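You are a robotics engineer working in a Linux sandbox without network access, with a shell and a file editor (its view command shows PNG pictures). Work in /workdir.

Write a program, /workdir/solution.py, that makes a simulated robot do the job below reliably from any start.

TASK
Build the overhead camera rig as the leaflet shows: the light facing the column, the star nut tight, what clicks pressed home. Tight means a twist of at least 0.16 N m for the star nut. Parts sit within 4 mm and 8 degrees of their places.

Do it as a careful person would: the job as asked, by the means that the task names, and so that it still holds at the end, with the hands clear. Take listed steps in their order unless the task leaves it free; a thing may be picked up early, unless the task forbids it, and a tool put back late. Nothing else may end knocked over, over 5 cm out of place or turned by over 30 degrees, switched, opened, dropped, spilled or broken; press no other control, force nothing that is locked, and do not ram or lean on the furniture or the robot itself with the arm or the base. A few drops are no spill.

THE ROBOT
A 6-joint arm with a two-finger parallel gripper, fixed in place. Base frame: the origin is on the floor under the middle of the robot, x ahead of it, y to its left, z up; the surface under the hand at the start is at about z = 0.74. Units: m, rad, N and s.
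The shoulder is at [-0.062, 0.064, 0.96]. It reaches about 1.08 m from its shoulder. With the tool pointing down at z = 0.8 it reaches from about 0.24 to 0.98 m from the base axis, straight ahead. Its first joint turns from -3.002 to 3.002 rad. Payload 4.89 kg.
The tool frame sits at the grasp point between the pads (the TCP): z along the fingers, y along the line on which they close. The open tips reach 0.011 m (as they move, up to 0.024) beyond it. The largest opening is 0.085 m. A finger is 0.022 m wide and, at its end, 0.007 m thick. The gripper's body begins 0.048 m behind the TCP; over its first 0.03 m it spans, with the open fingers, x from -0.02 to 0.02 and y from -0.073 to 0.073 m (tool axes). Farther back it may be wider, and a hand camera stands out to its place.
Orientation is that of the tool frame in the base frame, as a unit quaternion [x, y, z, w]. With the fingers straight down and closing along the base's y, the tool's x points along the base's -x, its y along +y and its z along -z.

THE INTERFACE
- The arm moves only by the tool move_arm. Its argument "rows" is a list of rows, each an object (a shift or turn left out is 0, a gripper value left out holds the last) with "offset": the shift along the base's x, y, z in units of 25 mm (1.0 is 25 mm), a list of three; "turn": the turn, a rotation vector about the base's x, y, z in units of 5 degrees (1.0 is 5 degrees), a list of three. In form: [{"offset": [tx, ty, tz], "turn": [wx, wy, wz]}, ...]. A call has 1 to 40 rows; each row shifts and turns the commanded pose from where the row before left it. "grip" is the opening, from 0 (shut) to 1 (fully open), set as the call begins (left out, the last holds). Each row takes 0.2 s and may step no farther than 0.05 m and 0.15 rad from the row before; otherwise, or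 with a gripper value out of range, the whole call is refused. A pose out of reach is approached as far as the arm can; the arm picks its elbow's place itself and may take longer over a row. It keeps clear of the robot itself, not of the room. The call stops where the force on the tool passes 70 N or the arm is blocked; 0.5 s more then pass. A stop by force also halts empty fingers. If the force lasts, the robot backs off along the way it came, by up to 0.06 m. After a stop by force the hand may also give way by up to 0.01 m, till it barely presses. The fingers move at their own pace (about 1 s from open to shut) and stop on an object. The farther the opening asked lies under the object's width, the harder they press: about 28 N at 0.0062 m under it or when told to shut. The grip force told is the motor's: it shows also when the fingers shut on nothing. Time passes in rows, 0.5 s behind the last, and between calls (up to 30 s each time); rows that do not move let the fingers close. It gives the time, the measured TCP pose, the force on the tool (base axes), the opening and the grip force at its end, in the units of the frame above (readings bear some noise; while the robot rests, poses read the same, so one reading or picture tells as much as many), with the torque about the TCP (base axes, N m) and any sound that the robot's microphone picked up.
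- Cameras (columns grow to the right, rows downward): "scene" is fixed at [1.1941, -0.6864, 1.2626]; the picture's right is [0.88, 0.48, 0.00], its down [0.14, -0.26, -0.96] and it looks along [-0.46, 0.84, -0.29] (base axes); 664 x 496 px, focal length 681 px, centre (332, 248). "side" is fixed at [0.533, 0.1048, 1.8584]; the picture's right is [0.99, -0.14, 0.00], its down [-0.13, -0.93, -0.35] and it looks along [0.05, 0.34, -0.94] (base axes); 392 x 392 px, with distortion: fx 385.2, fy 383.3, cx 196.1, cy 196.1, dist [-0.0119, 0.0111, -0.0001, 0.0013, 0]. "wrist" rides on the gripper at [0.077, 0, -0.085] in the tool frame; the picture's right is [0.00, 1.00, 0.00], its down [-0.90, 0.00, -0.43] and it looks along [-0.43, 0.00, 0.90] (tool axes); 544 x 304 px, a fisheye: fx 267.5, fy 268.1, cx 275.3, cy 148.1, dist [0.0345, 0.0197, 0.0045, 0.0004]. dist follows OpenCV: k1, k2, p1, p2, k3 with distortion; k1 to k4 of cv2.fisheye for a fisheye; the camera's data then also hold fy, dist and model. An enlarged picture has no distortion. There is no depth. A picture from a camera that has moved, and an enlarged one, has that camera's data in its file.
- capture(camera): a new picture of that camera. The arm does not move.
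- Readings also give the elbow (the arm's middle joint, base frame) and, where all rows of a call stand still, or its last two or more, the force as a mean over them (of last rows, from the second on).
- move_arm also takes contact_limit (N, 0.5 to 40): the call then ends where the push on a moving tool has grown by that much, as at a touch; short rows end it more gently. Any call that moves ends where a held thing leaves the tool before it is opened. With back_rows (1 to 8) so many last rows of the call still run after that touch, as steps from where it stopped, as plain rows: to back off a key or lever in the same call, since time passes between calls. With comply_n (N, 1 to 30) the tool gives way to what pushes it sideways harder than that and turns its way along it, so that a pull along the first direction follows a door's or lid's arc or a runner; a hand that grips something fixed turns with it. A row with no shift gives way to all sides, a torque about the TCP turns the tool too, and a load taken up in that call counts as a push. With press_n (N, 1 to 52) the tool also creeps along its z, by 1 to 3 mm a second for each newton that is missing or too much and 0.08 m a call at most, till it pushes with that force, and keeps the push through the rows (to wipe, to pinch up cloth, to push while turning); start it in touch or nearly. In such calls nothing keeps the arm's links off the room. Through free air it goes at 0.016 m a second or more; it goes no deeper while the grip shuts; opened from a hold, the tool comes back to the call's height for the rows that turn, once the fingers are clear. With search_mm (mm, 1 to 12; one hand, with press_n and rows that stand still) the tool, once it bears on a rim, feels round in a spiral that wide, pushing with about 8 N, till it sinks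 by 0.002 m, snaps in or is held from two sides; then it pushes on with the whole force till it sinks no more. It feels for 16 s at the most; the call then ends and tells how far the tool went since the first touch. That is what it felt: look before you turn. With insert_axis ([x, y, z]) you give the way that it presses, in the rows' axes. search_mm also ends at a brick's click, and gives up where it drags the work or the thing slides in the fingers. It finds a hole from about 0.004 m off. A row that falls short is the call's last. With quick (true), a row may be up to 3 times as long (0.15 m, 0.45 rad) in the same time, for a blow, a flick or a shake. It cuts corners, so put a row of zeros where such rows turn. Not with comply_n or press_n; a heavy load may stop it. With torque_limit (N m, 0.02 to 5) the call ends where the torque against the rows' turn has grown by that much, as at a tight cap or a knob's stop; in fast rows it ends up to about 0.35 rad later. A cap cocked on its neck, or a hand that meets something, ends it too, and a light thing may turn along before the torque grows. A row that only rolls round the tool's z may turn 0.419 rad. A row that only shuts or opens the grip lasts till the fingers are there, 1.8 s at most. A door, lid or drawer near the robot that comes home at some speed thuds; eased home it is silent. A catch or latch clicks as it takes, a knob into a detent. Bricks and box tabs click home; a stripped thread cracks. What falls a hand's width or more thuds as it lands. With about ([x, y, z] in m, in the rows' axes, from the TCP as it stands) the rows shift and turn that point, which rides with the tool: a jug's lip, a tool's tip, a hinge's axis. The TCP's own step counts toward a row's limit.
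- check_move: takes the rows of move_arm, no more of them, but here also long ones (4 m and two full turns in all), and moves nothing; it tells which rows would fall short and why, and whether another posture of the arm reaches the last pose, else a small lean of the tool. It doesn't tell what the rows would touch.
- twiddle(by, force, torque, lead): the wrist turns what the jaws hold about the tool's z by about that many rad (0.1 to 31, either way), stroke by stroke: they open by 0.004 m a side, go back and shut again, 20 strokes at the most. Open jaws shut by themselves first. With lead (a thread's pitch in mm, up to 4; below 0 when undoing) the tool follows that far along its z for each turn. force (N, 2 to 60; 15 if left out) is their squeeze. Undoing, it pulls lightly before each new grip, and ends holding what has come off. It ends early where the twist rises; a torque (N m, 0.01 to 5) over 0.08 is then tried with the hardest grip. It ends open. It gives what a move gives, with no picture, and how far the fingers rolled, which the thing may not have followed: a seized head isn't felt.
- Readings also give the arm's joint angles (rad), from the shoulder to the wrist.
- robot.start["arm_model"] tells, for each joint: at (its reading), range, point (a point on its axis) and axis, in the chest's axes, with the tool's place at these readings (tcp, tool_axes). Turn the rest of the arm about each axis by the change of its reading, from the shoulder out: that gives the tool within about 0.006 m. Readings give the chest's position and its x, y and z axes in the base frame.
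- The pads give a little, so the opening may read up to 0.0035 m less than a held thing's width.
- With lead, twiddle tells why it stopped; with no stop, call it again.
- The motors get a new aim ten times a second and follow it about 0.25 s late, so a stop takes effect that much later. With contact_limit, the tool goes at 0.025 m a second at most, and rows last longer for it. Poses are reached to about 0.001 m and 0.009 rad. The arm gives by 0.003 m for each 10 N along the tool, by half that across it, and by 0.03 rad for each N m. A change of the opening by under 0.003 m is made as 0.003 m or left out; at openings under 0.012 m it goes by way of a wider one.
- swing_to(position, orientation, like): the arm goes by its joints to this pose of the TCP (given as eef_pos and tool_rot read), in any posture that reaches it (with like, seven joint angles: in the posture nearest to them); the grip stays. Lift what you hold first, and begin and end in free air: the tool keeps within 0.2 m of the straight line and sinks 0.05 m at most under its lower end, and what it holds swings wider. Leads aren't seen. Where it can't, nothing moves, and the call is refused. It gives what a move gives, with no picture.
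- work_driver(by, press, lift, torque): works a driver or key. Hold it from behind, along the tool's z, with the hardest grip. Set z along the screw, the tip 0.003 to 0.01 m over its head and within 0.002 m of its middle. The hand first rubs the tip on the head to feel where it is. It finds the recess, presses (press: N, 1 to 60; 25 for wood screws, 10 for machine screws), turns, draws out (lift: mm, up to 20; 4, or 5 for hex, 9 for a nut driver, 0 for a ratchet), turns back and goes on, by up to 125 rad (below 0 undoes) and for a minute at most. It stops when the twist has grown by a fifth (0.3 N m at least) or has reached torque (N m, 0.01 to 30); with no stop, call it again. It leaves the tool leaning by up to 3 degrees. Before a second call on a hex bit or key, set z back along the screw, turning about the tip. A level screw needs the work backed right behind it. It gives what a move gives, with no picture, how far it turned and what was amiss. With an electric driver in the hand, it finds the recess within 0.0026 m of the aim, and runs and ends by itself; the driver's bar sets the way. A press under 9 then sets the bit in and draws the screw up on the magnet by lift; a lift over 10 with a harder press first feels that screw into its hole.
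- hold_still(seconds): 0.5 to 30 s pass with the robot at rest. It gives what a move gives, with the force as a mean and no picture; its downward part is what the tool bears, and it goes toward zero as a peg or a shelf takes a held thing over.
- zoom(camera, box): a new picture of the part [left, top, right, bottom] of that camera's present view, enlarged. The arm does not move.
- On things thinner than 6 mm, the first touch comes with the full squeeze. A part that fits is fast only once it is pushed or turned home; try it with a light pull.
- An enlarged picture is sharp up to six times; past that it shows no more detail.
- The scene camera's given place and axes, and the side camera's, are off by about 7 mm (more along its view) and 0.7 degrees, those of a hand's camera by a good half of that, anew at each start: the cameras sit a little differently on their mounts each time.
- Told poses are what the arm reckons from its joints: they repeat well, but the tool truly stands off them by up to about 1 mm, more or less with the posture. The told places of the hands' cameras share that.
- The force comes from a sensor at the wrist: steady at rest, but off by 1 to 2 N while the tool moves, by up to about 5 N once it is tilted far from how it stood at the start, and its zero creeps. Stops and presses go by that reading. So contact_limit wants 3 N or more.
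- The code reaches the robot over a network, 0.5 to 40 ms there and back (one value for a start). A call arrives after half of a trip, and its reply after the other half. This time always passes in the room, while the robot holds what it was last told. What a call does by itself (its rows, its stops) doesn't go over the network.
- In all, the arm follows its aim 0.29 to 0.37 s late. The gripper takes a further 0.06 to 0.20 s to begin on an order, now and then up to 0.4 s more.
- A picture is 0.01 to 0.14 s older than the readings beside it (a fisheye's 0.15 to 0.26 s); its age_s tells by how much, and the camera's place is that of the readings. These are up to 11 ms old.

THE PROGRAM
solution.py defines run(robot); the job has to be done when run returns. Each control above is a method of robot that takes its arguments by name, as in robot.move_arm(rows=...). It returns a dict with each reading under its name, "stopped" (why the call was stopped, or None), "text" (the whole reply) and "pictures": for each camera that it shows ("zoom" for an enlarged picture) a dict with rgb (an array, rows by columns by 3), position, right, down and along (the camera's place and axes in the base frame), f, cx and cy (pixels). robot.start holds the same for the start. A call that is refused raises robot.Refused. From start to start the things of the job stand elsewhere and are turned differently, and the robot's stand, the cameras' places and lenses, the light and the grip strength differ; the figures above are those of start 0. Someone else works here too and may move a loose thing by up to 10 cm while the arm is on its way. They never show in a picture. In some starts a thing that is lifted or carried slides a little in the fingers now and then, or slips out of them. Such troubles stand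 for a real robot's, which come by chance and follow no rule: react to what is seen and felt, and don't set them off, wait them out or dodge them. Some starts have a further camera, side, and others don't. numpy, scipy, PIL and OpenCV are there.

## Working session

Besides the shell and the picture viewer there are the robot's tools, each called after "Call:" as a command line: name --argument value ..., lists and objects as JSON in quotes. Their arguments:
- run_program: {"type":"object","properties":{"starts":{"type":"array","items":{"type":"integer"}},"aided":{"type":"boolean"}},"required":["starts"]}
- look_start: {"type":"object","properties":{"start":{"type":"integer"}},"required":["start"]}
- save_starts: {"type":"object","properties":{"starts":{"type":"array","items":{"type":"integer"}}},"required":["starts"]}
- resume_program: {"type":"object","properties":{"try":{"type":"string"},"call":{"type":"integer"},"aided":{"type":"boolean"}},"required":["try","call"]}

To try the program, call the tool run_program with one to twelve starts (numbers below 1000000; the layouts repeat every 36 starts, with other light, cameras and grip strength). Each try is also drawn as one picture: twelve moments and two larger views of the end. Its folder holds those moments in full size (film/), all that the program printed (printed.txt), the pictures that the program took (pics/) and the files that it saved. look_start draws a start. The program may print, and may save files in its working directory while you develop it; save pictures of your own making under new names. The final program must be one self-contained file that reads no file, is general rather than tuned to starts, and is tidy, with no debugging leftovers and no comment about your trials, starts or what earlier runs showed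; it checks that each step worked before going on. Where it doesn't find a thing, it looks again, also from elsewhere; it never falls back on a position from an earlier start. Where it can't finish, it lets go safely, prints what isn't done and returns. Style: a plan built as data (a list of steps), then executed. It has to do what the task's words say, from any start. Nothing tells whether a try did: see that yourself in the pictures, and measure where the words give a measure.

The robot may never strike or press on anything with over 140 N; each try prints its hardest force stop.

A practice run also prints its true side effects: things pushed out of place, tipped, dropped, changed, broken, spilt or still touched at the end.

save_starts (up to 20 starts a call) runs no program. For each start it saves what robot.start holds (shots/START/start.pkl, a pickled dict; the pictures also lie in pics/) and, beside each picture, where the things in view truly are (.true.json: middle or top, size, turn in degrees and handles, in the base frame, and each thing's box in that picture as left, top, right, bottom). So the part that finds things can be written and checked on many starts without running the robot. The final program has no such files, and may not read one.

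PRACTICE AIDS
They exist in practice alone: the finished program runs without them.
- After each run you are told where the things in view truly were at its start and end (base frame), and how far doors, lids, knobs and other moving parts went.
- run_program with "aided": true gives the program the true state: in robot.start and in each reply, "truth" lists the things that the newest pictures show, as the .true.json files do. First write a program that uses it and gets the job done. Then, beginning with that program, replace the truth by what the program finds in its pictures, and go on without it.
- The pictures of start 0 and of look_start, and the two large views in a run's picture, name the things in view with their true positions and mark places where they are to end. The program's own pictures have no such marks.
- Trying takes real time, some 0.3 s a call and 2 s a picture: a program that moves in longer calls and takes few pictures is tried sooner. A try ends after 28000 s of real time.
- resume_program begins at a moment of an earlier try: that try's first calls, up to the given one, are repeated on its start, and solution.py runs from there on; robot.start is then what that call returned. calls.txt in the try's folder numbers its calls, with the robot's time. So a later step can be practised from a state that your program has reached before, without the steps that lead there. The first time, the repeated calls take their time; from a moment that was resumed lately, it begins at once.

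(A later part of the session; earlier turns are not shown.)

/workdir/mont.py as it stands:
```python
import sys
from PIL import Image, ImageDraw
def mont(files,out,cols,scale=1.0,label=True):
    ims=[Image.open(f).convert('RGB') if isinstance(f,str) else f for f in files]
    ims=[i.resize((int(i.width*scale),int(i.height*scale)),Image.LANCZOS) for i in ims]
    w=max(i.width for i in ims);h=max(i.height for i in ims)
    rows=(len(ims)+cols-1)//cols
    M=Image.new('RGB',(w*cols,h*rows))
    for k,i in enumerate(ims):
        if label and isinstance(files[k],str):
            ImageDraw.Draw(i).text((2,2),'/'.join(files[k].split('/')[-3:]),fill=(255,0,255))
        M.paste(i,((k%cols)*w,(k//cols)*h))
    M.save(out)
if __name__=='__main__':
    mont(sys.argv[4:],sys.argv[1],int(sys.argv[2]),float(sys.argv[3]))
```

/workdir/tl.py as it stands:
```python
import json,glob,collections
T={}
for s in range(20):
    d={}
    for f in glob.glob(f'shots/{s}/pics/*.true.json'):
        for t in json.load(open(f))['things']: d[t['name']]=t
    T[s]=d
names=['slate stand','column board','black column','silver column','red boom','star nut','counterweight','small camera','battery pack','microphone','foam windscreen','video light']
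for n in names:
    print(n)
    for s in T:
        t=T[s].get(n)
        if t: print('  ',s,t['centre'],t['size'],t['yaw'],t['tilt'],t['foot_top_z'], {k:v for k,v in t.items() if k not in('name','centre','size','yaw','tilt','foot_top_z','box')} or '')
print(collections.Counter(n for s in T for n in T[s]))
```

View /workdir/start0/pics/000_scene.png

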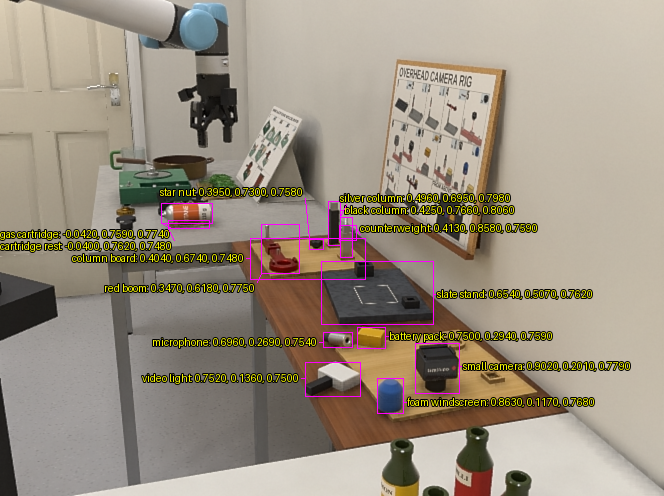

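```bash
cd /workdir && cat dev/fitdims.py dev/fd2.py; ls runs/007_start18 runs/007_start18/pics runs/007_start4/pics runs/00[2-6]*/pics | head -150
```

```text
import sys;sys.path[:0]=['.','dev']
import numpy as np,pickle,cv2
from scipy.spatial.transform import Rotation
from scipy.optimize import least_squares
np.set_printoptions(precision=2,suppress=True,linewidth=200)
for f in('a_geo','b_arm','c_shape'):exec(open(f'dev/{f}.py').read())
from mont import mont
from PIL import Image
class V:
    def __init__(s,pic):
        s.rgb=pic['rgb'];s.f=pic['f'];s.c=np.array([pic['cx'],pic['cy']])-0.5
        R=Rotation.from_matrix(np.array([pic['right'],pic['down'],pic['along']]).T).as_matrix()
        s.told=pose(R,pic['position']);s.T=s.told
        s.img=cv2.GaussianBlur(np.log(s.rgb.astype('f4')+80)*1.5,(0,0),0.8)
    def proj(s,P,T=None):
        p=carry(inv(s.T if T is None else T),P);return p[...,:2]/p[...,2:]*s.f+s.c
def sample_plan(pieces,sp=0.0015):
    E=np.concatenate([p.edges for p in pieces]);L=np.linalg.norm(E[:,1]-E[:,0],axis=1)
    cum=np.r_[0,np.cumsum(L)];pos=np.arange(sp/2,cum[-1],sp);i=np.searchsorted(cum,pos)-1
    return i,(pos-cum[i])/L[i]
def samples(pieces,plan):
    E=np.concatenate([p.edges for p in pieces])[plan[0]]
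    return E[:,0]+(E[:,1]-E[:,0])*plan[1][:,None],unit(E[:,1]-E[:,0]),E[:,2],E[:,3],E[:,4],E[:,5]
def visible(pieces,S,eye):
    P,t,n1,n2,lift,br=S;v=eye-P;a=(v*n1).sum(1)>0;b=(v*n2).sum(1)>0
    crease=((n1*n2).sum(1)<0.87)|br.any(1)
    k=np.flatnonzero((a!=b)|(a&crease))
    core=sum([p.core for p in pieces if p.colour],Solids())
    k=k[~core.hide(P[k]+lift[k]*0.5,eye)]
    return k,(a!=b)[k]
def match(v,Pw,tw,sig,br):
    uv=v.proj(Pw);d=unit(v.proj(Pw+tw*1e-4)-uv);n=d[:,::-1]*[1,-1]
    z=carry(inv(v.T),Pw)[:,2];ppm=v.f/z;s=np.maximum(sig*ppm,0.7)
    L=int(3*s.mean())+3;o=np.arange(-L,L+1)
    line=0
    for w in(-2,0,2):
        g=(uv[:,None]+o[None,:,None]*n[:,None]+w*d[:,None]).astype('f4');line=line+cv2.remap(v.img,g[...,0],g[...,1],cv2.INTER_LINEAR,borderMode=cv2.BORDER_REPLICATE)/3
    G=np.linalg.norm(line[:,2:]-line[:,:-2],axis=-1)/2
    sg=np.sign(((v.proj(Pw+br*1e-4)-uv)*n).sum(1))*br.any(1);G=np.where(sg[:,None]!=0,np.maximum(0,sg[:,None]*(line[:,2:]-line[:,:-2]).sum(-1)/2),G)
    m=G[:,1:-1];pk=(m>G[:,:-2])&(m>=G[:,2:]);off=o[2:-2]+np.clip(0.5*(G[:,:-2]-G[:,2:])/(G[:,:-2]-2*m+G[:,2:]-1e-9),-1,1)
    w=pk*(m**2/(m**2+0.04**2))*np.exp(-0.5*(off/s[:,None])**2);j=w.argmax(1);r=np.arange(len(j))
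    ins=(uv>5).all(1)&(uv<np.array(v.rgb.shape[1::-1])-6).all(1)
    return uv+off[r,j][:,None]*n,n,w[r,j]*ins,ppm
def fit(objs,delta,sigs,fit_delta=True,fit_dims=True,perview=0.0):
    """objs: list of dict(make,dims,T,views)"""
    for o in objs:
        for v in o['views']: v.own=getattr(v,'own',np.zeros(3))
    for sig in sigs:
        M=[]
        for o in objs:
            pc=o['make'](**o['dims']);o['plan']=sample_plan(pc);S=samples(pc,o['plan']);m=[]
            for v in o['views']:
                v.T=nudged(v.told,delta+np.r_[v.own,0,0,0]);k,sil=visible(pc,S,(inv(o['T'])@v.T)[:3,3])
                uv,n,w,ppm=match(v,carry(o['T'],S[0][k]),S[1][k]@o['T'][:3,:3].T,sig,S[5][k]@o['T'][:3,:3].T);g=w>0.05
                m.append((v,k[g],uv[g],n[g],np.sqrt(w[g])/ppm[g]/MM*np.where(sil[g],1,0.7)))
            M.append(m)
        x0=[delta];
        for o in objs: x0+=[np.zeros(6),np.array(list(o['dims'].values()),float)*MM]+[v.own for v in o['views']]
        x0=np.concatenate(x0)
        def un(x):
            i=6;out=[]
            for o in objs:
                nd=len(o['dims']);nv=len(o['views']);out.append((nudged(o['T'],x[i:i+6]),dict(zip(o['dims'],x[i+6:i+6+nd]/MM)),x[i+6+nd:i+6+nd+3*nv].reshape(-1,3)));i+=6+nd+3*nv
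            return out
        cache={}
        def res(x):
            r=[(x[:6]-x0[:6])*(1 if fit_delta else 1e6),(x-x0)*30]
            for oi,(o,m,(T,dims,own)) in enumerate(zip(objs,M,un(x))):
                key=(oi,tuple(dims.values()))
                if key not in cache: cache[key]=samples(o['make'](**dims),o['plan'])[0]
                P=cache[key]
                r.append((np.array(list(dims.values()))-list(o['dims'].values()))*(0.3 if fit_dims else 1e3));r.append(own.ravel()/MM*(1/perview if perview else 1e3))
                for (v,k,uv,n,w),ow in zip(m,own): r.append(((v.proj(carry(T,P[k]),nudged(v.told,x[:6]+np.r_[ow,0,0,0]))-uv)*n).sum(1)*w)
            return np.concatenate(r)
        r0=res(x0);J=np.array([(res(x0+1e-6*e)-r0)/1e-6 for e in np.eye(len(x0))]).T
        x=x0-np.linalg.solve(J.T@J,J.T@r0);delta=x[:6]
        for o,(T,dims,own) in zip(objs,un(x)):
            o['T']=T;o['dims']=dims
            for v,ow in zip(o['views'],own): v.own=ow
    print('rms',r0.std(),'delta',delta[:3]/MM,np.degrees(delta[3:]))
    for o in objs: print(o['name'],o['T'][:3,3]/MM,Rotation.from_matrix(o['T'][:3,:3]).as_euler('ZYX',degrees=True),{k:round(float(v),2) for k,v in o['dims'].items()},'own',np.abs([v.own for v in o['views']]).max(0)/MM)
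    return delta
def draw(o,idx=None,k=1):
    pc=o['make'](**o['dims']);S=samples(pc,sample_plan(pc,0.0012));ims=[]
    for i,v in enumerate(o['views']):
        if idx is not None and i not in idx: continue
        kk,sil=visible(pc,S,(inv(o['T'])@v.T)[:3,3]);im=(255*(v.rgb/255.)**0.75).astype('u1')
        for p,s in zip(v.proj(carry(o['T'],S[0][kk])),sil): cv2.circle(im,(int(round(p[0])),int(round(p[1]))),1,(0,255,0) if s else (0,255,255),-1)
        ims.append(Image.fromarray(im))
    return ims
L=pickle.load(open('runs/007_start4/log.pkl','rb'))
TR={t['name']:t for l in L for t in l['truth']}
def obj(name,make,dims,off,tilt_axis=Y,logs=L):
    t=TR[name];T=pose(spin(Z,np.radians(t['yaw']))@spin(tilt_axis,np.radians(t['tilt'])),t['centre'])@pose(None,-np.array(off)*MM)
    return dict(name=name,make=make,dims=dims,T=T,views=[V(l['pic']) for l in logs if l['tag']==name])
def stand(H,x1,s1,h1,c1,t1,x2,y2,s2,h2,c2,rx,rl,rw,t,b):
    return [Piece('s',oblong(260,180,1.5),rounded(0,H,1.5)),Piece('k',oblong(s1,s1),straight(H,t1,0,0.5),(x1,0)),Mouth(oblong(h1,h1),t1,c1,(x1,0)),
      Piece('k',oblong(s2,s2),straight(H,b,0,0.5),(x2,y2)),Mouth(oblong(h2,h2),b,c2,(x2,y2)),Line(oblong(rl,rw),H,t,(rx,0))]
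def boom(hub,hh,hole,bw,bh,x0,p1,d1,h1,p2,d2,h2,rx,rd,rh,rc,ly,ll,lh):
    return [Piece('r',oblong(hub,hub),straight(0,hh)),Mouth(oblong(hole,hole),hh),Piece('r',oblong(-x0-hub/2,bw),straight(0,bh),((x0-hub/2)/2,0)),Piece('r',oblong(rx-30-hub/2,bw),straight(0,bh),((rx-30+hub/2)/2,0)),
     Piece('m',disc(d1),straight(bh,h1,0,1.2),(p1,0)),Piece('m',disc(d2),straight(bh,h2,0,1.2),(p2,0)),Piece('r',disc(rd),straight(0,bh),(rx,0)),Mouth(disc(rh),bh,rc,(rx,0)),
     Piece('r',oblong(ll,4),straight(bh,lh),(rx,ly)),Piece('r',oblong(ll,4),straight(bh,lh),(rx,-ly))]
def black(w,h,p,c): return [Piece('k',oblong(w,w),straight(8,h,0,0.5)),Piece('m',oblong(p,p),straight(h,116,0,c))]
def silver(w,h,p,c,h2,d): return [Piece('m',oblong(w,w),straight(8,h,0,0.5)),Piece('m',oblong(p,p),straight(h,h2,0,c)),Piece('m',disc(d),straight(h2,100,0,1))]
def weight(d,c,h,hc): return [Piece('m',disc(d),straight(0,28,c,c)),Mouth(disc(h),28,hc)]
def nut(d,lobe,z0,c,hub,hole): return [Piece('k',disc(d,lobe),straight(z0,20,0,c)),Piece('k',disc(hub),straight(0,z0)),Mouth(disc(hole,0.3),20,0.4)]
def mic(d,h,d2,c,hd,hc): return [Piece('m',disc(d),straight(0,h,0.6,0.6)),Piece('k',disc(d2),straight(h,60,0,c)),Mouth(disc(hd),0,hc,way=-1)]
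def battery(l,w,h,c): return [Piece('y',oblong(l,w),straight(0,h,0,c))]
def screen(d,h,i,top): return [Piece('b',disc(d),[(0,0),(0,h),(i,top)])]
def light(t,w,z0,s,r): return [Piece('w',oblong(t,w,r),rounded(z0,85,r)),Piece('k',oblong(s,s),straight(0,z0))]
def camera(l,w,z0,z1,r,d,ry,rx,rl,rw,top): return [Piece('k',oblong(l,w,r),rounded(z0,z1,r)),Piece('k',disc(d),straight(0,z0,1.5))]+[Piece('k',oblong(rl,3),straight(z1,top),(0,s*ry)) for s in(1,-1)]+[Piece('k',oblong(3,rw),straight(z1,top),(s*rx,0)) for s in(1,-1)]
O={}
O['stand']=obj('slate stand',stand,dict(H=18,x1=-95,s1=38,h1=23,c1=2.5,t1=44,x2=100,y2=55,s2=29,h2=15,c2=2.5,rx=25,rl=100,rw=70,t=1.2,b=36),[0,0,22])
O['boom']=obj('red boom',boom,dict(hub=30,hh=20,hole=15,bw=22,bh=14,x0=-86,p1=-68,d1=8,h1=54,p2=57,d2=7,h2=28,rx=120,rd=66,rh=32,rc=2,ly=25,ll=24,lh=22),[33.5,0,27])
O['black']=obj('black column',black,dict(w=22,h=100,p=15,c=1.5),[0,0,58])
O['silver']=obj('silver column',silver,dict(w=22,h=66,p=15,c=1.5,h2=84,d=6),[0,0,50])
O['weight']=obj('counterweight',weight,dict(d=46,c=1,h=10,hc=2),[0,0,14])
O['nut']=obj('star nut',nut,dict(d=33,lobe=1.2,z0=7,c=1.2,hub=18,hole=6),[0,0,10])
O['mic']=obj('microphone',mic,dict(d=22,h=42,d2=15,c=2,hd=8,hc=2),[0,0,30],-Y)
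O['battery']=obj('battery pack',battery,dict(l=42,w=30,h=22,c=1),[0,0,11])
O['screen']=obj('foam windscreen',screen,dict(d=36,h=31,i=8,top=41),[0,0,20.5])
O['light']=obj('video light',light,dict(t=20,w=56,z0=45,s=14,r=2.5),[0,0,42.5],-Y)
O['camera']=obj('small camera',camera,dict(l=54,w=44,z0=22,z1=58,r=3,d=30,ry=17,rx=23,rl=46,rw=28,top=62),[0,0,31.5])
import sys;sys.path[:0]=['.','dev']
from fitdims import *
o=O['stand']
allv=o['views']
def rect(rl,rw,t): return [Line(oblong(rl,rw),18,t,(25,0))]
r=dict(o,make=rect,dims=dict(rl=100,rw=70,t=1.2),views=allv[:8])
d=fit([r],np.zeros(6),[.008,.008,.006,.005,.004,.003,.002],fit_dims=False)
d=fit([r],d,[.002,.002,.001,.001,.0005,.0005,.0003,.0003])
o['T']=r['T'];o['dims'].update(r['dims'])
d=fit([o],d,[.002,.002,.001,.001,.0005,.0005,.0003,.0003,.0002],fit_delta=False,perview=0.05)
d=fit([o],d,[.0003,.0003,.0002],fit_delta=True,perview=0.05)
ims=draw(o,[0,6,9,13])
for k in list(O)[1:]:
    fit([O[k]],d,[.003,.003,.002,.002,.0015],False,False)
    fit([O[k]],d,[.0015,.001,.001,.0007,.0005,.0005,.0003,.0003,.0002],False,True,perview=0.05)
    ims+=draw(O[k],[1,5,9] if k=='boom' else [1])
mont(ims,'/tmp/m.png',4,0.8)
runs/002_start0/pics:
000_scene.json
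000_scene.png
000_side.json
000_side.png
000_wrist.json
000_wrist.png
001_zoom.json
001_zoom.png
002_zoom.json
002_zoom.png
003_zoom.json
003_zoom.png
004_zoom.json
004_zoom.png
005_zoom.json
005_zoom.png
006_zoom.json
006_zoom.png
007_zoom.json
007_zoom.png
008_zoom.json
008_zoom.png
009_zoom.json
009_zoom.png
010_zoom.json
010_zoom.png
011_zoom.json
011_zoom.png

runs/003_start6/pics:
000_scene.json
000_scene.png
000_side.json
000_side.png
000_wrist.json
000_wrist.png
001_zoom.json
001_zoom.png
002_zoom.json
002_zoom.png
003_zoom.json
003_zoom.png
004_zoom.json
004_zoom.png
005_zoom.json
005_zoom.png
006_zoom.json
006_zoom.png
007_zoom.json
007_zoom.png
008_zoom.json
008_zoom.png
009_zoom.json
009_zoom.png

runs/004_start0/pics:
000_scene.json
000_scene.png
000_side.json
000_side.png
000_wrist.json
000_wrist.png
003_wrist.json
003_wrist.png
004_zoom.json
004_zoom.png
005_zoom.json
005_zoom.png
006_zoom.json
006_zoom.png
007_zoom.json
007_zoom.png
008_zoom.json
008_zoom.png
011_zoom.json
011_zoom.png
013_zoom.json
013_zoom.png

runs/005_start4/pics:
000_scene.json
000_scene.png
000_side.json
000_side.png
000_wrist.json
000_wrist.png
002_zoom.json
002_zoom.png
003_zoom.json
003_zoom.png
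005_zoom.json
005_zoom.png
006_zoom.json
006_zoom.png
009_zoom.json
009_zoom.png
010_zoom.json
010_zoom.png
012_zoom.json
012_zoom.png
013_zoom.json
013_zoom.png
017_zoom.json
017_zoom.png
018_zoom.json
018_zoom.png
020_zoom.json
020_zoom.png
021_zoom.json
021_zoom.png

runs/006_start4/pics:
000_scene.json
000_scene.png
000_side.json
000_side.png
000_wrist.json
000_wrist.png
002_zoom.json
002_zoom.png
005_zoom.json
005_zoom.png
008_zoom.json
008_zoom.png
012_zoom.json
012_zoom.png
015_zoom.json
015_zoom.png
019_zoom.json
019_zoom.png
022_zoom.json
022_zoom.png
025_zoom.json
025_zoom.png
027_zoom.json
027_zoom.png
030_zoom.json
030_zoom.png
032_zoom.json
032_zoom.png
035_zoom.json
035_zoom.png
037_zoom.json
037_zoom.png
040_zoom.json
040_zoom.png
042_zoom.json
042_zoom.png
045_zoom.json
```

```bash
cd /workdir && python3 tl.py | head -280
```

```text
slate stand
   0 [0.654, 0.507, 0.762] [0.26, 0.18, 0.044] -53.0 0 [0.74, 0.784] 
   1 [0.686, 0.507, 0.762] [0.26, 0.18, 0.044] -50.0 0 [0.74, 0.784] 
   2 [0.536, 0.476, 0.762] [0.26, 0.18, 0.044] -40.0 0 [0.74, 0.784] 
   3 [0.571, 0.489, 0.762] [0.26, 0.18, 0.044] -41.0 0 [0.74, 0.784] 
   4 [0.635, 0.394, 0.762] [0.26, 0.18, 0.044] -48.0 0 [0.74, 0.784] 
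   5 [0.583, 0.422, 0.762] [0.26, 0.18, 0.044] 51.0 0 [0.74, 0.784] 
   6 [0.598, 0.542, 0.762] [0.26, 0.18, 0.044] -48.0 0 [0.74, 0.784] 
   7 [0.534, 0.553, 0.762] [0.26, 0.18, 0.044] -127.0 0 [0.74, 0.784] 
   8 [0.431, 0.426, 0.762] [0.26, 0.18, 0.044] 140.0 0 [0.74, 0.784] 
   9 [0.677, 0.489, 0.762] [0.26, 0.18, 0.044] -51.0 0 [0.74, 0.784] 
   10 [0.591, 0.403, 0.762] [0.26, 0.18, 0.044] -41.0 0 [0.74, 0.784] 
   11 [0.598, 0.477, 0.762] [0.26, 0.18, 0.044] -53.0 0 [0.74, 0.784] 
   12 [0.351, -0.512, 0.762] [0.26, 0.18, 0.044] -130.0 0 [0.74, 0.784] 
   13 [0.607, 0.371, 0.762] [0.26, 0.18, 0.044] 126.0 0 [0.74, 0.784] 
   14 [0.593, 0.491, 0.762] [0.26, 0.18, 0.044] -47.0 0 [0.74, 0.784] 
   15 [0.59, 0.499, 0.762] [0.26, 0.18, 0.044] -39.0 0 [0.74, 0.784] 
   16 [0.545, 0.444, 0.762] [0.26, 0.18, 0.044] -45.0 0 [0.74, 0.784] 
   17 [0.319, -0.482, 0.762] [0.26, 0.18, 0.044] 99.0 0 [0.74, 0.784] 
   18 [0.566, 0.517, 0.762] [0.26, 0.18, 0.044] 25.0 0 [0.74, 0.784] 
   19 [0.586, 0.418, 0.762] [0.26, 0.18, 0.044] -42.0 0 [0.74, 0.784] 
column board
   0 [0.404, 0.674, 0.748] [0.25, 0.24, 0.016] -45.0 0 [0.74, 0.756] 
   2 [0.317, 0.666, 0.748] [0.25, 0.24, 0.016] -45.0 0 [0.74, 0.756] 
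   4 [0.417, 0.573, 0.748] [0.25, 0.24, 0.016] -46.0 0 [0.74, 0.756] 
   8 [0.295, 0.7, 0.748] [0.25, 0.24, 0.016] -46.0 0 [0.74, 0.756] 
   9 [0.396, 0.659, 0.748] [0.25, 0.24, 0.016] -47.0 0 [0.74, 0.756] 
   12 [0.533, -0.262, 0.748] [0.25, 0.24, 0.016] -135.0 0 [0.74, 0.756] 
   14 [0.41, 0.75, 0.748] [0.25, 0.24, 0.016] -49.0 0 [0.74, 0.756] 
   15 [0.361, 0.691, 0.748] [0.25, 0.24, 0.016] -44.0 0 [0.74, 0.756] 
   16 [0.296, 0.655, 0.748] [0.25, 0.24, 0.016] -45.0 0 [0.74, 0.756] 
   18 [0.368, 0.709, 0.748] [0.25, 0.24, 0.016] -45.0 0 [0.74, 0.756] 
   19 [0.336, 0.601, 0.748] [0.25, 0.24, 0.016] -45.0 0 [0.74, 0.756] 
black column
   0 [0.425, 0.766, 0.806] [0.022, 0.022, 0.116] -45.0 0 [0.748, 0.864] 
   1 [0.449, 0.799, 0.806] [0.022, 0.022, 0.116] -35.0 0 [0.748, 0.864] 
   2 [0.339, 0.758, 0.806] [0.022, 0.022, 0.116] -45.0 0 [0.748, 0.864] 
   3 [0.372, 0.769, 0.806] [0.022, 0.022, 0.116] -47.0 0 [0.748, 0.864] 
   4 [0.441, 0.664, 0.806] [0.022, 0.022, 0.116] -46.0 0 [0.748, 0.864] 
   5 [0.412, 0.706, 0.806] [0.022, 0.022, 0.116] -43.0 0 [0.748, 0.864] 
   6 [0.375, 0.803, 0.806] [0.022, 0.022, 0.116] -45.0 0 [0.748, 0.864] 
   7 [0.319, 0.872, 0.806] [0.022, 0.022, 0.116] -45.0 0 [0.748, 0.864] 
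   8 [0.318, 0.791, 0.806] [0.022, 0.022, 0.116] -46.0 0 [0.748, 0.864] 
   9 [0.421, 0.75, 0.806] [0.022, 0.022, 0.116] -47.0 0 [0.748, 0.864] 
   10 [0.354, 0.695, 0.806] [0.022, 0.022, 0.116] -45.0 0 [0.748, 0.864] 
   11 [0.372, 0.771, 0.806] [0.022, 0.022, 0.116] -45.0 0 [0.748, 0.864] 
   12 [0.624, -0.283, 0.806] [0.022, 0.022, 0.116] -135.0 0 [0.748, 0.864] 
   13 [0.427, 0.689, 0.806] [0.022, 0.022, 0.116] -44.0 0 [0.748, 0.864] 
   14 [0.437, 0.84, 0.806] [0.022, 0.022, 0.116] -49.0 0 [0.748, 0.864] 
   15 [0.381, 0.783, 0.806] [0.022, 0.022, 0.116] -44.0 0 [0.748, 0.864] 
   16 [0.317, 0.747, 0.806] [0.022, 0.022, 0.116] -45.0 0 [0.748, 0.864] 
   17 [0.627, -0.276, 0.806] [0.022, 0.022, 0.116] -137.0 0 [0.748, 0.864] 
   18 [0.39, 0.801, 0.806] [0.022, 0.022, 0.116] -45.0 0 [0.748, 0.864] 
   19 [0.357, 0.693, 0.806] [0.022, 0.022, 0.116] -45.0 0 [0.748, 0.864] 
silver column
   0 [0.496, 0.695, 0.798] [0.022, 0.022, 0.1] -45.0 0 [0.748, 0.848] 
   1 [0.53, 0.741, 0.798] [0.022, 0.022, 0.1] -35.0 0 [0.748, 0.848] 
   2 [0.409, 0.687, 0.798] [0.022, 0.022, 0.1] -45.0 0 [0.748, 0.848] 
   3 [0.44, 0.696, 0.798] [0.022, 0.022, 0.1] -47.0 0 [0.748, 0.848] 
   4 [0.51, 0.592, 0.798] [0.022, 0.022, 0.1] -46.0 0 [0.748, 0.848] 
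   5 [0.486, 0.638, 0.798] [0.022, 0.022, 0.1] -43.0 0 [0.748, 0.848] 
   6 [0.445, 0.732, 0.798] [0.022, 0.022, 0.1] -45.0 0 [0.748, 0.848] 
   7 [0.39, 0.801, 0.798] [0.022, 0.022, 0.1] -45.0 0 [0.748, 0.848] 
   8 [0.387, 0.719, 0.798] [0.022, 0.022, 0.1] -46.0 0 [0.748, 0.848] 
   9 [0.489, 0.676, 0.798] [0.022, 0.022, 0.1] -47.0 0 [0.748, 0.848] 
   10 [0.425, 0.625, 0.798] [0.022, 0.022, 0.1] -45.0 0 [0.748, 0.848] 
   11 [0.443, 0.7, 0.798] [0.022, 0.022, 0.1] -45.0 0 [0.748, 0.848] 
   12 [0.554, -0.354, 0.798] [0.022, 0.022, 0.1] -135.0 0 [0.748, 0.848] 
   13 [0.498, 0.619, 0.798] [0.022, 0.022, 0.1] -44.0 0 [0.748, 0.848] 
   14 [0.503, 0.765, 0.798] [0.022, 0.022, 0.1] -49.0 0 [0.748, 0.848] 
   15 [0.453, 0.714, 0.798] [0.022, 0.022, 0.1] -44.0 0 [0.748, 0.848] 
   16 [0.387, 0.677, 0.798] [0.022, 0.022, 0.1] -45.0 0 [0.748, 0.848] 
   17 [0.554, -0.344, 0.798] [0.022, 0.022, 0.1] -137.0 0 [0.748, 0.848] 
   18 [0.46, 0.73, 0.798] [0.022, 0.022, 0.1] -45.0 0 [0.748, 0.848] 
   19 [0.428, 0.622, 0.798] [0.022, 0.022, 0.1] -45.0 0 [0.748, 0.848] 
red boom
   0 [0.347, 0.618, 0.775] [0.239, 0.066, 0.054] -45.0 0 [0.748, 0.802] 
   1 [0.523, 0.852, 0.771] [0.239, 0.066, 0.054] -50.0 9 [0.737, 0.805] 
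   2 [0.197, 0.728, 0.775] [0.239, 0.066, 0.054] 151.0 4 [0.74, 0.81] 
   3 [0.231, 0.67, 0.775] [0.239, 0.066, 0.054] -39.0 0 [0.748, 0.802] 
   4 [0.359, 0.518, 0.775] [0.239, 0.066, 0.054] -46.0 0 [0.748, 0.802] 
   5 [0.34, 0.555, 0.775] [0.239, 0.066, 0.054] -43.0 0 [0.748, 0.802] 
   6 [0.256, 0.735, 0.775] [0.239, 0.066, 0.054] -40.0 0 [0.748, 0.802] 
   7 [0.184, 0.871, 0.772] [0.239, 0.066, 0.054] -128.0 11 [0.736, 0.807] 
   8 [0.236, 0.645, 0.775] [0.239, 0.066, 0.054] -46.0 0 [0.748, 0.802] 
   9 [0.337, 0.605, 0.775] [0.239, 0.066, 0.054] -47.0 0 [0.748, 0.802] 
   10 [0.32, 0.524, 0.775] [0.239, 0.066, 0.054] -47.0 0 [0.748, 0.802] 
   11 [0.269, 0.605, 0.775] [0.239, 0.066, 0.054] -33.0 0 [0.748, 0.802] 
   12 [0.476, -0.205, 0.775] [0.239, 0.066, 0.054] -135.0 0 [0.748, 0.802] 
   13 [0.323, 0.544, 0.775] [0.239, 0.066, 0.054] -55.0 0 [0.748, 0.802] 
   14 [0.323, 0.875, 0.772] [0.239, 0.066, 0.054] 31.0 8 [0.737, 0.806] 
   15 [0.268, 0.695, 0.775] [0.239, 0.066, 0.054] -67.0 0 [0.748, 0.802] 
   16 [0.239, 0.599, 0.775] [0.239, 0.066, 0.054] -45.0 0 [0.748, 0.802] 
   17 [0.484, -0.176, 0.775] [0.239, 0.066, 0.054] -116.0 0 [0.748, 0.802] 
   18 [0.272, 0.656, 0.775] [0.239, 0.066, 0.054] -42.0 0 [0.748, 0.802] 
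   19 [0.201, 0.638, 0.775] [0.239, 0.066, 0.054] -79.0 0 [0.748, 0.802] 
star nut
   0 [0.395, 0.73, 0.758] [0.033, 0.033, 0.02] 91.0 0 [0.748, 0.768] 
   1 [0.605, 0.391, 0.75] [0.033, 0.033, 0.02] -150.0 0 [0.74, 0.76] 
   2 [0.314, 0.825, 0.758] [0.033, 0.033, 0.02] -30.0 0 [0.748, 0.768] 
   3 [0.327, 0.791, 0.758] [0.033, 0.033, 0.02] 71.0 0 [0.748, 0.768] 
   4 [0.427, 0.563, 0.758] [0.033, 0.033, 0.02] -177.0 0 [0.748, 0.768] 
   5 [0.514, 0.691, 0.75] [0.033, 0.033, 0.02] 15.0 0 [0.74, 0.76] 
   6 [0.472, 0.451, 0.75] [0.033, 0.033, 0.02] 109.0 0 [0.74, 0.76] 
   7 [0.414, 0.865, 0.75] [0.033, 0.033, 0.02] 123.0 0 [0.74, 0.76] 
   8 [0.47, 0.587, 0.75] [0.033, 0.033, 0.02] 85.0 0 [0.74, 0.76] 
   9 [0.486, 0.791, 0.75] [0.033, 0.033, 0.02] -44.0 0 [0.74, 0.76] 
   10 [0.371, 0.765, 0.75] [0.033, 0.033, 0.02] 67.0 0 [0.74, 0.76] 
   11 [0.397, 0.471, 0.75] [0.033, 0.033, 0.02] 163.0 0 [0.74, 0.76] 
   12 [0.633, -0.394, 0.75] [0.033, 0.033, 0.02] 59.0 0 [0.74, 0.76] 
   13 [0.489, 0.719, 0.75] [0.033, 0.033, 0.02] -164.0 0 [0.74, 0.76] 
   14 [0.372, 0.63, 0.758] [0.033, 0.033, 0.02] -131.0 0 [0.748, 0.768] 
   15 [0.468, 0.399, 0.75] [0.033, 0.033, 0.02] 113.0 0 [0.74, 0.76] 
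   16 [0.42, 0.72, 0.753] [0.033, 0.033, 0.02] 5.0 42 [0.731, 0.775] 
   17 [0.582, -0.238, 0.758] [0.033, 0.033, 0.02] 146.0 0 [0.748, 0.768] 
   18 [0.367, 0.73, 0.758] [0.033, 0.033, 0.02] -30.0 0 [0.748, 0.768] 
   19 [0.471, 0.333, 0.75] [0.033, 0.033, 0.02] -130.0 0 [0.74, 0.76] 
counterweight
   0 [0.413, 0.858, 0.759] [0.046, 0.046, 0.028] -167.0 13 [0.738, 0.779] 
   1 [0.406, 0.599, 0.762] [0.046, 0.046, 0.028] 92.0 0 [0.748, 0.776] 
   2 [0.389, 0.745, 0.762] [0.046, 0.046, 0.028] 13.0 0 [0.748, 0.776] 
   3 [0.394, 0.634, 0.762] [0.046, 0.046, 0.028] -26.0 0 [0.748, 0.776] 
   4 [0.364, 0.674, 0.762] [0.046, 0.046, 0.028] 142.0 0 [0.748, 0.776] 
   5 [0.355, 0.678, 0.762] [0.046, 0.046, 0.028] -1.0 0 [0.748, 0.776] 
   6 [0.316, 0.846, 0.762] [0.046, 0.046, 0.028] -156.0 0 [0.748, 0.776] 
   7 [0.454, 0.693, 0.754] [0.046, 0.046, 0.028] -169.0 0 [0.74, 0.768] 
   8 [0.217, 0.818, 0.759] [0.046, 0.046, 0.028] -45.0 14 [0.74, 0.778] 
   9 [0.356, 0.823, 0.758] [0.046, 0.046, 0.028] -78.0 11 [0.738, 0.778] 
   10 [0.411, 0.382, 0.754] [0.046, 0.046, 0.028] 56.0 0 [0.74, 0.768] 
   11 [0.277, 0.756, 0.762] [0.046, 0.046, 0.028] -93.0 0 [0.748, 0.776] 
   12 [0.693, -0.308, 0.754] [0.046, 0.046, 0.028] -3.0 0 [0.74, 0.768] 
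   13 [0.44, 0.572, 0.762] [0.046, 0.046, 0.028] 157.0 0 [0.748, 0.776] 
   14 [0.518, 0.67, 0.761] [0.046, 0.046, 0.028] 88.0 19 [0.737, 0.785] 
   15 [0.411, 0.464, 0.754] [0.046, 0.046, 0.028] -154.0 0 [0.74, 0.768] 
   16 [0.365, 0.415, 0.754] [0.046, 0.046, 0.028] 69.0 0 [0.74, 0.768] 
   17 [0.688, -0.323, 0.754] [0.046, 0.046, 0.028] 29.0 0 [0.74, 0.768] 
   18 [0.382, 0.888, 0.759] [0.046, 0.046, 0.028] -159.0 13 [0.738, 0.779] 
   19 [0.398, 0.535, 0.762] [0.046, 0.046, 0.028] 55.0 0 [0.748, 0.776] 
small camera
   0 [0.902, 0.201, 0.779] [0.054, 0.044, 0.063] -141.0 0 [0.748, 0.811] 
   1 [0.938, 0.429, 0.762] [0.054, 0.044, 0.063] -48.0 90 [0.74, 0.784] 
   2 [0.631, 0.178, 0.779] [0.054, 0.044, 0.063] -34.0 0 [0.748, 0.811] 
   3 [0.97, 0.172, 0.762] [0.054, 0.044, 0.063] -135.0 90 [0.74, 0.784] 
   4 [0.905, 0.255, 0.771] [0.054, 0.044, 0.063] 138.0 0 [0.74, 0.803] 
   5 [0.715, 0.199, 0.779] [0.054, 0.044, 0.063] 147.0 0 [0.748, 0.811] 
   6 [0.773, 0.278, 0.779] [0.054, 0.044, 0.063] -137.0 0 [0.748, 0.811] 
   7 [0.857, 0.194, 0.762] [0.054, 0.044, 0.063] -16.0 90 [0.74, 0.784] 
   8 [0.748, 0.338, 0.779] [0.054, 0.044, 0.063] 104.0 0 [0.748, 0.811] 
   9 [1.015, 0.239, 0.779] [0.054, 0.044, 0.063] 96.0 0 [0.748, 0.811] 
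   10 [0.498, 0.284, 0.771] [0.054, 0.044, 0.063] -4.0 0 [0.74, 0.803] 
   11 [0.519, 0.332, 0.771] [0.054, 0.044, 0.063] 23.0 0 [0.74, 0.803] 
   12 [0.122, -0.618, 0.779] [0.054, 0.044, 0.063] 87.0 0 [0.748, 0.811] 
   13 [1.019, 0.117, 0.771] [0.054, 0.044, 0.063] 46.0 0 [0.74, 0.803] 
   14 [0.742, 0.57, 0.771] [0.054, 0.044, 0.063] -11.0 0 [0.74, 0.803] 
   15 [0.658, 0.331, 0.768] [0.054, 0.044, 0.063] 51.0 62 [0.734, 0.802] 
   16 [0.741, 0.269, 0.779] [0.054, 0.044, 0.063] -32.0 0 [0.748, 0.811] 
   17 [0.17, -0.839, 0.771] [0.054, 0.044, 0.063] -61.0 0 [0.74, 0.803] 
   18 [0.896, 0.142, 0.762] [0.054, 0.044, 0.063] 37.0 90 [0.74, 0.784] 
   19 [0.756, 0.037, 0.779] [0.054, 0.044, 0.063] 8.0 0 [0.748, 0.811] 
battery pack
   0 [0.75, 0.294, 0.759] [0.042, 0.03, 0.022] 9.0 0 [0.748, 0.77] 
   1 [0.886, 0.308, 0.759] [0.042, 0.03, 0.022] 51.0 0 [0.748, 0.77] 
   2 [0.691, 0.255, 0.759] [0.042, 0.03, 0.022] -43.0 0 [0.748, 0.77] 
   3 [0.516, 0.334, 0.751] [0.042, 0.03, 0.022] 129.0 0 [0.74, 0.762] 
   4 [0.656, 0.091, 0.756] [0.042, 0.03, 0.022] -173.0 13 [0.74, 0.773] 
   5 [0.897, 0.144, 0.759] [0.042, 0.03, 0.022] 143.0 0 [0.748, 0.77] 
   6 [0.855, 0.205, 0.759] [0.042, 0.03, 0.022] -120.0 0 [0.748, 0.77] 
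   7 [0.735, 0.371, 0.759] [0.042, 0.03, 0.022] -39.0 0 [0.748, 0.77] 
   8 [0.62, 0.449, 0.751] [0.042, 0.03, 0.022] -58.0 0 [0.74, 0.762] 
   9 [0.754, 0.171, 0.757] [0.042, 0.03, 0.022] 107.0 17 [0.74, 0.774] 
   10 [0.879, 0.264, 0.751] [0.042, 0.03, 0.022] 45.0 0 [0.74, 0.762] 
   11 [0.844, 0.132, 0.756] [0.042, 0.03, 0.022] -14.0 12 [0.74, 0.772] 
   12 [0.016, -0.669, 0.759] [0.042, 0.03, 0.022] 26.0 0 [0.748, 0.77] 
   13 [0.876, 0.236, 0.759] [0.042, 0.03, 0.022] -97.0 0 [0.748, 0.77] 
   14 [0.94, 0.369, 0.759] [0.042, 0.03, 0.022] -24.0 0 [0.748, 0.77] 
   15 [0.761, 0.101, 0.759] [0.042, 0.03, 0.022] 24.0 0 [0.748, 0.77] 
   16 [0.491, 0.294, 0.751] [0.042, 0.03, 0.022] 117.0 0 [0.74, 0.762] 
   17 [0.084, -0.648, 0.759] [0.042, 0.03, 0.022] 12.0 0 [0.748, 0.77] 
   18 [0.748, 0.404, 0.759] [0.042, 0.03, 0.022] -175.0 0 [0.748, 0.77] 
   19 [0.658, 0.117, 0.759] [0.042, 0.03, 0.022] -173.0 0 [0.748, 0.77] 
microphone
   0 [0.696, 0.269, 0.754] [0.022, 0.022, 0.06] 138.0 104 [0.736, 0.773] 
   1 [0.777, 0.182, 0.755] [0.022, 0.022, 0.06] -135.0 106 [0.737, 0.774] 
   2 [0.481, 0.29, 0.751] [0.022, 0.022, 0.06] -62.0 90 [0.74, 0.762] 
   3 [0.735, 0.173, 0.759] [0.022, 0.022, 0.06] 76.0 90 [0.748, 0.77] 
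   4 [0.493, 0.328, 0.751] [0.022, 0.022, 0.06] 71.0 90 [0.74, 0.762] 
   5 [0.8, 0.099, 0.759] [0.022, 0.022, 0.06] 174.0 90 [0.748, 0.77] 
   6 [0.911, 0.351, 0.754] [0.022, 0.022, 0.06] 46.0 102 [0.736, 0.771] 
   7 [0.674, 0.309, 0.759] [0.022, 0.022, 0.06] -97.0 90 [0.748, 0.77] 
   8 [0.701, 0.269, 0.759] [0.022, 0.022, 0.06] 68.0 90 [0.748, 0.77] 
   9 [0.932, 0.315, 0.759] [0.022, 0.022, 0.06] -14.0 90 [0.748, 0.77] 
   10 [0.673, 0.154, 0.759] [0.022, 0.022, 0.06] -68.0 90 [0.748, 0.77] 
   11 [0.876, 0.359, 0.751] [0.022, 0.022, 0.06] 145.0 90 [0.74, 0.762] 
   12 [0.139, -0.835, 0.759] [0.022, 0.022, 0.06] 67.0 90 [0.748, 0.77] 
   13 [0.717, 0.172, 0.759] [0.022, 0.022, 0.06] 140.0 90 [0.748, 0.77] 
   14 [0.803, 0.205, 0.759] [0.022, 0.022, 0.06] 6.0 90 [0.748, 0.77] 
   15 [0.526, 0.346, 0.751] [0.022, 0.022, 0.06] 77.0 90 [0.74, 0.762] 
   16 [0.797, 0.308, 0.759] [0.022, 0.022, 0.06] 61.0 90 [0.748, 0.77] 
   17 [0.153, -0.783, 0.759] [0.022, 0.022, 0.06] -3.0 90 [0.745, 0.773] 
   18 [0.922, 0.306, 0.759] [0.022, 0.022, 0.06] 54.0 90 [0.748, 0.77] 
   19 [0.883, 0.139, 0.759] [0.022, 0.022, 0.06] -66.0 90 [0.748, 0.77] 
foam windscreen
   0 [0.863, 0.117, 0.768] [0.036, 0.036, 0.041] -106.0 0 [0.748, 0.789] 
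   1 [0.763, 0.293, 0.768] [0.036, 0.036, 0.041] 59.0 0 [0.748, 0.789] 
   2 [0.824, 0.067, 0.758] [0.036, 0.036, 0.041] -97.0 90 [0.735, 0.781] 
   3 [0.851, 0.384, 0.76] [0.036, 0.036, 0.041] 111.0 0 [0.74, 0.781] 
   4 [0.798, 0.048, 0.768] [0.036, 0.036, 0.041] 19.0 0 [0.748, 0.789] 
   5 [0.719, 0.298, 0.76] [0.036, 0.036, 0.041] 25.0 0 [0.74, 0.781] 
   6 [0.988, 0.292, 0.76] [0.036, 0.036, 0.041] -144.0 0 [0.74, 0.781] 
   7 [0.899, 0.305, 0.76] [0.036, 0.036, 0.041] 107.0 0 [0.74, 0.781] 
   8 [0.647, 0.257, 0.768] [0.036, 0.036, 0.041] -51.0 0 [0.748, 0.789] 
   9 [0.828, 0.13, 0.768] [0.036, 0.036, 0.041] -137.0 0 [0.748, 0.789] 
   10 [0.951, 0.213, 0.76] [0.036, 0.036, 0.041] -20.0 0 [0.74, 0.781] 
   11 [0.785, 0.083, 0.765] [0.036, 0.036, 0.041] 121.0 19 [0.739, 0.791] 
   12 [0.025, -0.81, 0.768] [0.036, 0.036, 0.041] 148.0 0 [0.748, 0.789] 
   13 [0.835, 0.171, 0.768] [0.036, 0.036, 0.041] 16.0 0 [0.748, 0.789] 
   14 [0.826, 0.37, 0.768] [0.036, 0.036, 0.041] 167.0 0 [0.748, 0.789] 
   15 [0.825, 0.385, 0.76] [0.036, 0.036, 0.041] 26.0 0 [0.74, 0.781] 
   16 [0.845, 0.326, 0.76] [0.036, 0.036, 0.041] -129.0 0 [0.74, 0.781] 
   17 [0.004, -0.688, 0.768] [0.036, 0.036, 0.041] -80.0 0 [0.748, 0.789] 
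   18 [0.925, 0.208, 0.76] [0.036, 0.036, 0.041] 39.0 0 [0.74, 0.781] 
   19 [0.738, 0.243, 0.768] [0.036, 0.036, 0.041] -85.0 0 [0.748, 0.789] 
video light
   0 [0.752, 0.136, 0.75] [0.02, 0.056, 0.085] -108.0 90 [0.74, 0.76] 
   1 [0.956, 0.227, 0.758] [0.02, 0.056, 0.085] -29.0 90 [0.748, 0.768] 
   2 [0.861, 0.22, 0.759] [0.02, 0.056, 0.085] 44.0 96 [0.74, 0.777] 
   3 [0.651, 0.287, 0.758] [0.02, 0.056, 0.085] 57.0 90 [0.748, 0.768] 
   4 [0.833, 0.128, 0.758] [0.02, 0.056, 0.085] 125.0 90 [0.748, 0.768] 
   5 [0.916, 0.242, 0.758] [0.02, 0.056, 0.085] 165.0 90 [0.748, 0.768] 
   6 [0.588, 0.319, 0.75] [0.02, 0.056, 0.085] -89.0 90 [0.74, 0.76] 
   7 [0.756, 0.323, 0.758] [0.02, 0.056, 0.085] 161.0 90 [0.748, 0.768] 
   8 [0.815, 0.248, 0.758] [0.02, 0.056, 0.085] 75.0 90 [0.748, 0.768] 
   9 [0.971, 0.144, 0.753] [0.02, 0.056, 0.085] -44.0 82 [0.735, 0.771] 
   10 [0.837, 0.103, 0.76] [0.02, 0.056, 0.085] -45.0 97 [0.74, 0.779] 
   11 [0.59, 0.242, 0.759] [0.02, 0.056, 0.085] 133.0 98 [0.74, 0.778] 
   12 [0.107, -0.772, 0.758] [0.02, 0.056, 0.085] 158.0 90 [0.748, 0.768] 
   13 [0.729, 0.225, 0.758] [0.02, 0.056, 0.085] -151.0 90 [0.748, 0.768] 
   14 [0.915, 0.229, 0.755] [0.02, 0.056, 0.085] -45.0 96 [0.74, 0.769] 
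   15 [0.964, 0.226, 0.753] [0.02, 0.056, 0.085] -28.0 83 [0.735, 0.771] 
   16 [0.854, 0.255, 0.758] [0.02, 0.056, 0.085] 29.0 90 [0.748, 0.768] 
   17 [0.084, -0.859, 0.758] [0.02, 0.056, 0.085] -76.0 90 [0.748, 0.768] 
   18 [0.82, 0.371, 0.79] [0.02, 0.056, 0.085] 27.0 0 [0.748, 0.833] 
   19 [0.919, 0.228, 0.752] [0.02, 0.056, 0.085] 39.0 84 [0.735, 0.769] 
Counter({'slate stand': 20, 'red boom': 20, 'counterweight': 20, 'small camera': 20, 'black column': 20, 'silver column': 20, 'star nut': 20, 'battery pack': 20, 'microphone': 20, 'foam windscreen': 20, 'video light': 20, 'column board': 11, 'leaflet': 9, 'gas cartridge': 7, 'cartridge rest': 6, 'camera board': 4, 'gas knob': 3, 'wooden post': 1, 'dome nut': 1, 'lemon oil bottle': 1, 'chilli oil bottle': 1})
```

```bash
cd /workdir && python3 - <<'E'
import pickle,sys
sys.path.insert(0,'.')
from mont import mont
from PIL import Image
L=pickle.load(open('runs/007_start18/log.pkl','rb'))
print([l['tag'] for l in L])
mont([Image.fromarray(l['pic']['rgb']) for l in L if 'leaf' in l['tag']],'/tmp/m.png',3,1.0)
L=pickle.load(open('runs/007_start4/log.pkl','rb'))
print([l['tag'] for l in L])
E
cat runs/007_start18/printed.txt | tail -30; cat runs/007_start18/calls.txt | head
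```

```text
['slate stand', 'slate stand', 'slate stand', 'slate stand', 'slate stand', 'slate stand', 'slate stand', 'slate stand', 'video light', 'video light', 'video light', 'video light', 'small camera', 'small camera', 'small camera', 'small camera', 'x', 'leaflet', 'leaflet', 'leaflet', 'leaflet', 'leaflet', 'leaflet', 'leaflet', 'leaflet', 'leaflet']
['slate stand', 'slate stand', 'slate stand', 'slate stand', 'slate stand', 'slate stand', 'slate stand', 'slate stand', 'slate stand', 'slate stand', 'slate stand', 'slate stand', 'slate stand', 'slate stand', 'slate stand', 'slate stand', 'black column', 'black column', 'black column', 'black column', 'black column', 'silver column', 'silver column', 'silver column', 'counterweight', 'counterweight', 'counterweight', 'counterweight', 'counterweight', 'star nut', 'star nut', 'star nut', 'star nut', 'star nut', 'red boom', 'red boom', 'red boom', 'red boom', 'red boom', 'red boom', 'red boom', 'red boom', 'red boom', 'red boom', 'red boom', 'red boom', 'microphone', 'microphone', 'microphone', 'microphone', 'battery pack', 'battery pack', 'battery pack', 'battery pack', 'foam windscreen', 'foam windscreen', 'foam windscreen', 'foam windscreen', 'video light', 'video light', 'video light', 'video light', 'small camera', 'small camera', 'small camera']
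t0 1798216554.5819879
blocked video light
blocked small camera
t1 1798216646.2718997
1 2.5 s swing_to
2 3.5 s hold_still
3 3.5 s zoom
4 6.9 s swing_to
5 7.9 s hold_still
6 7.9 s zoom
7 11.0 s swing_to
8 12.0 s hold_still
9 12.0 s zoom
10 14.2 s swing_to
```

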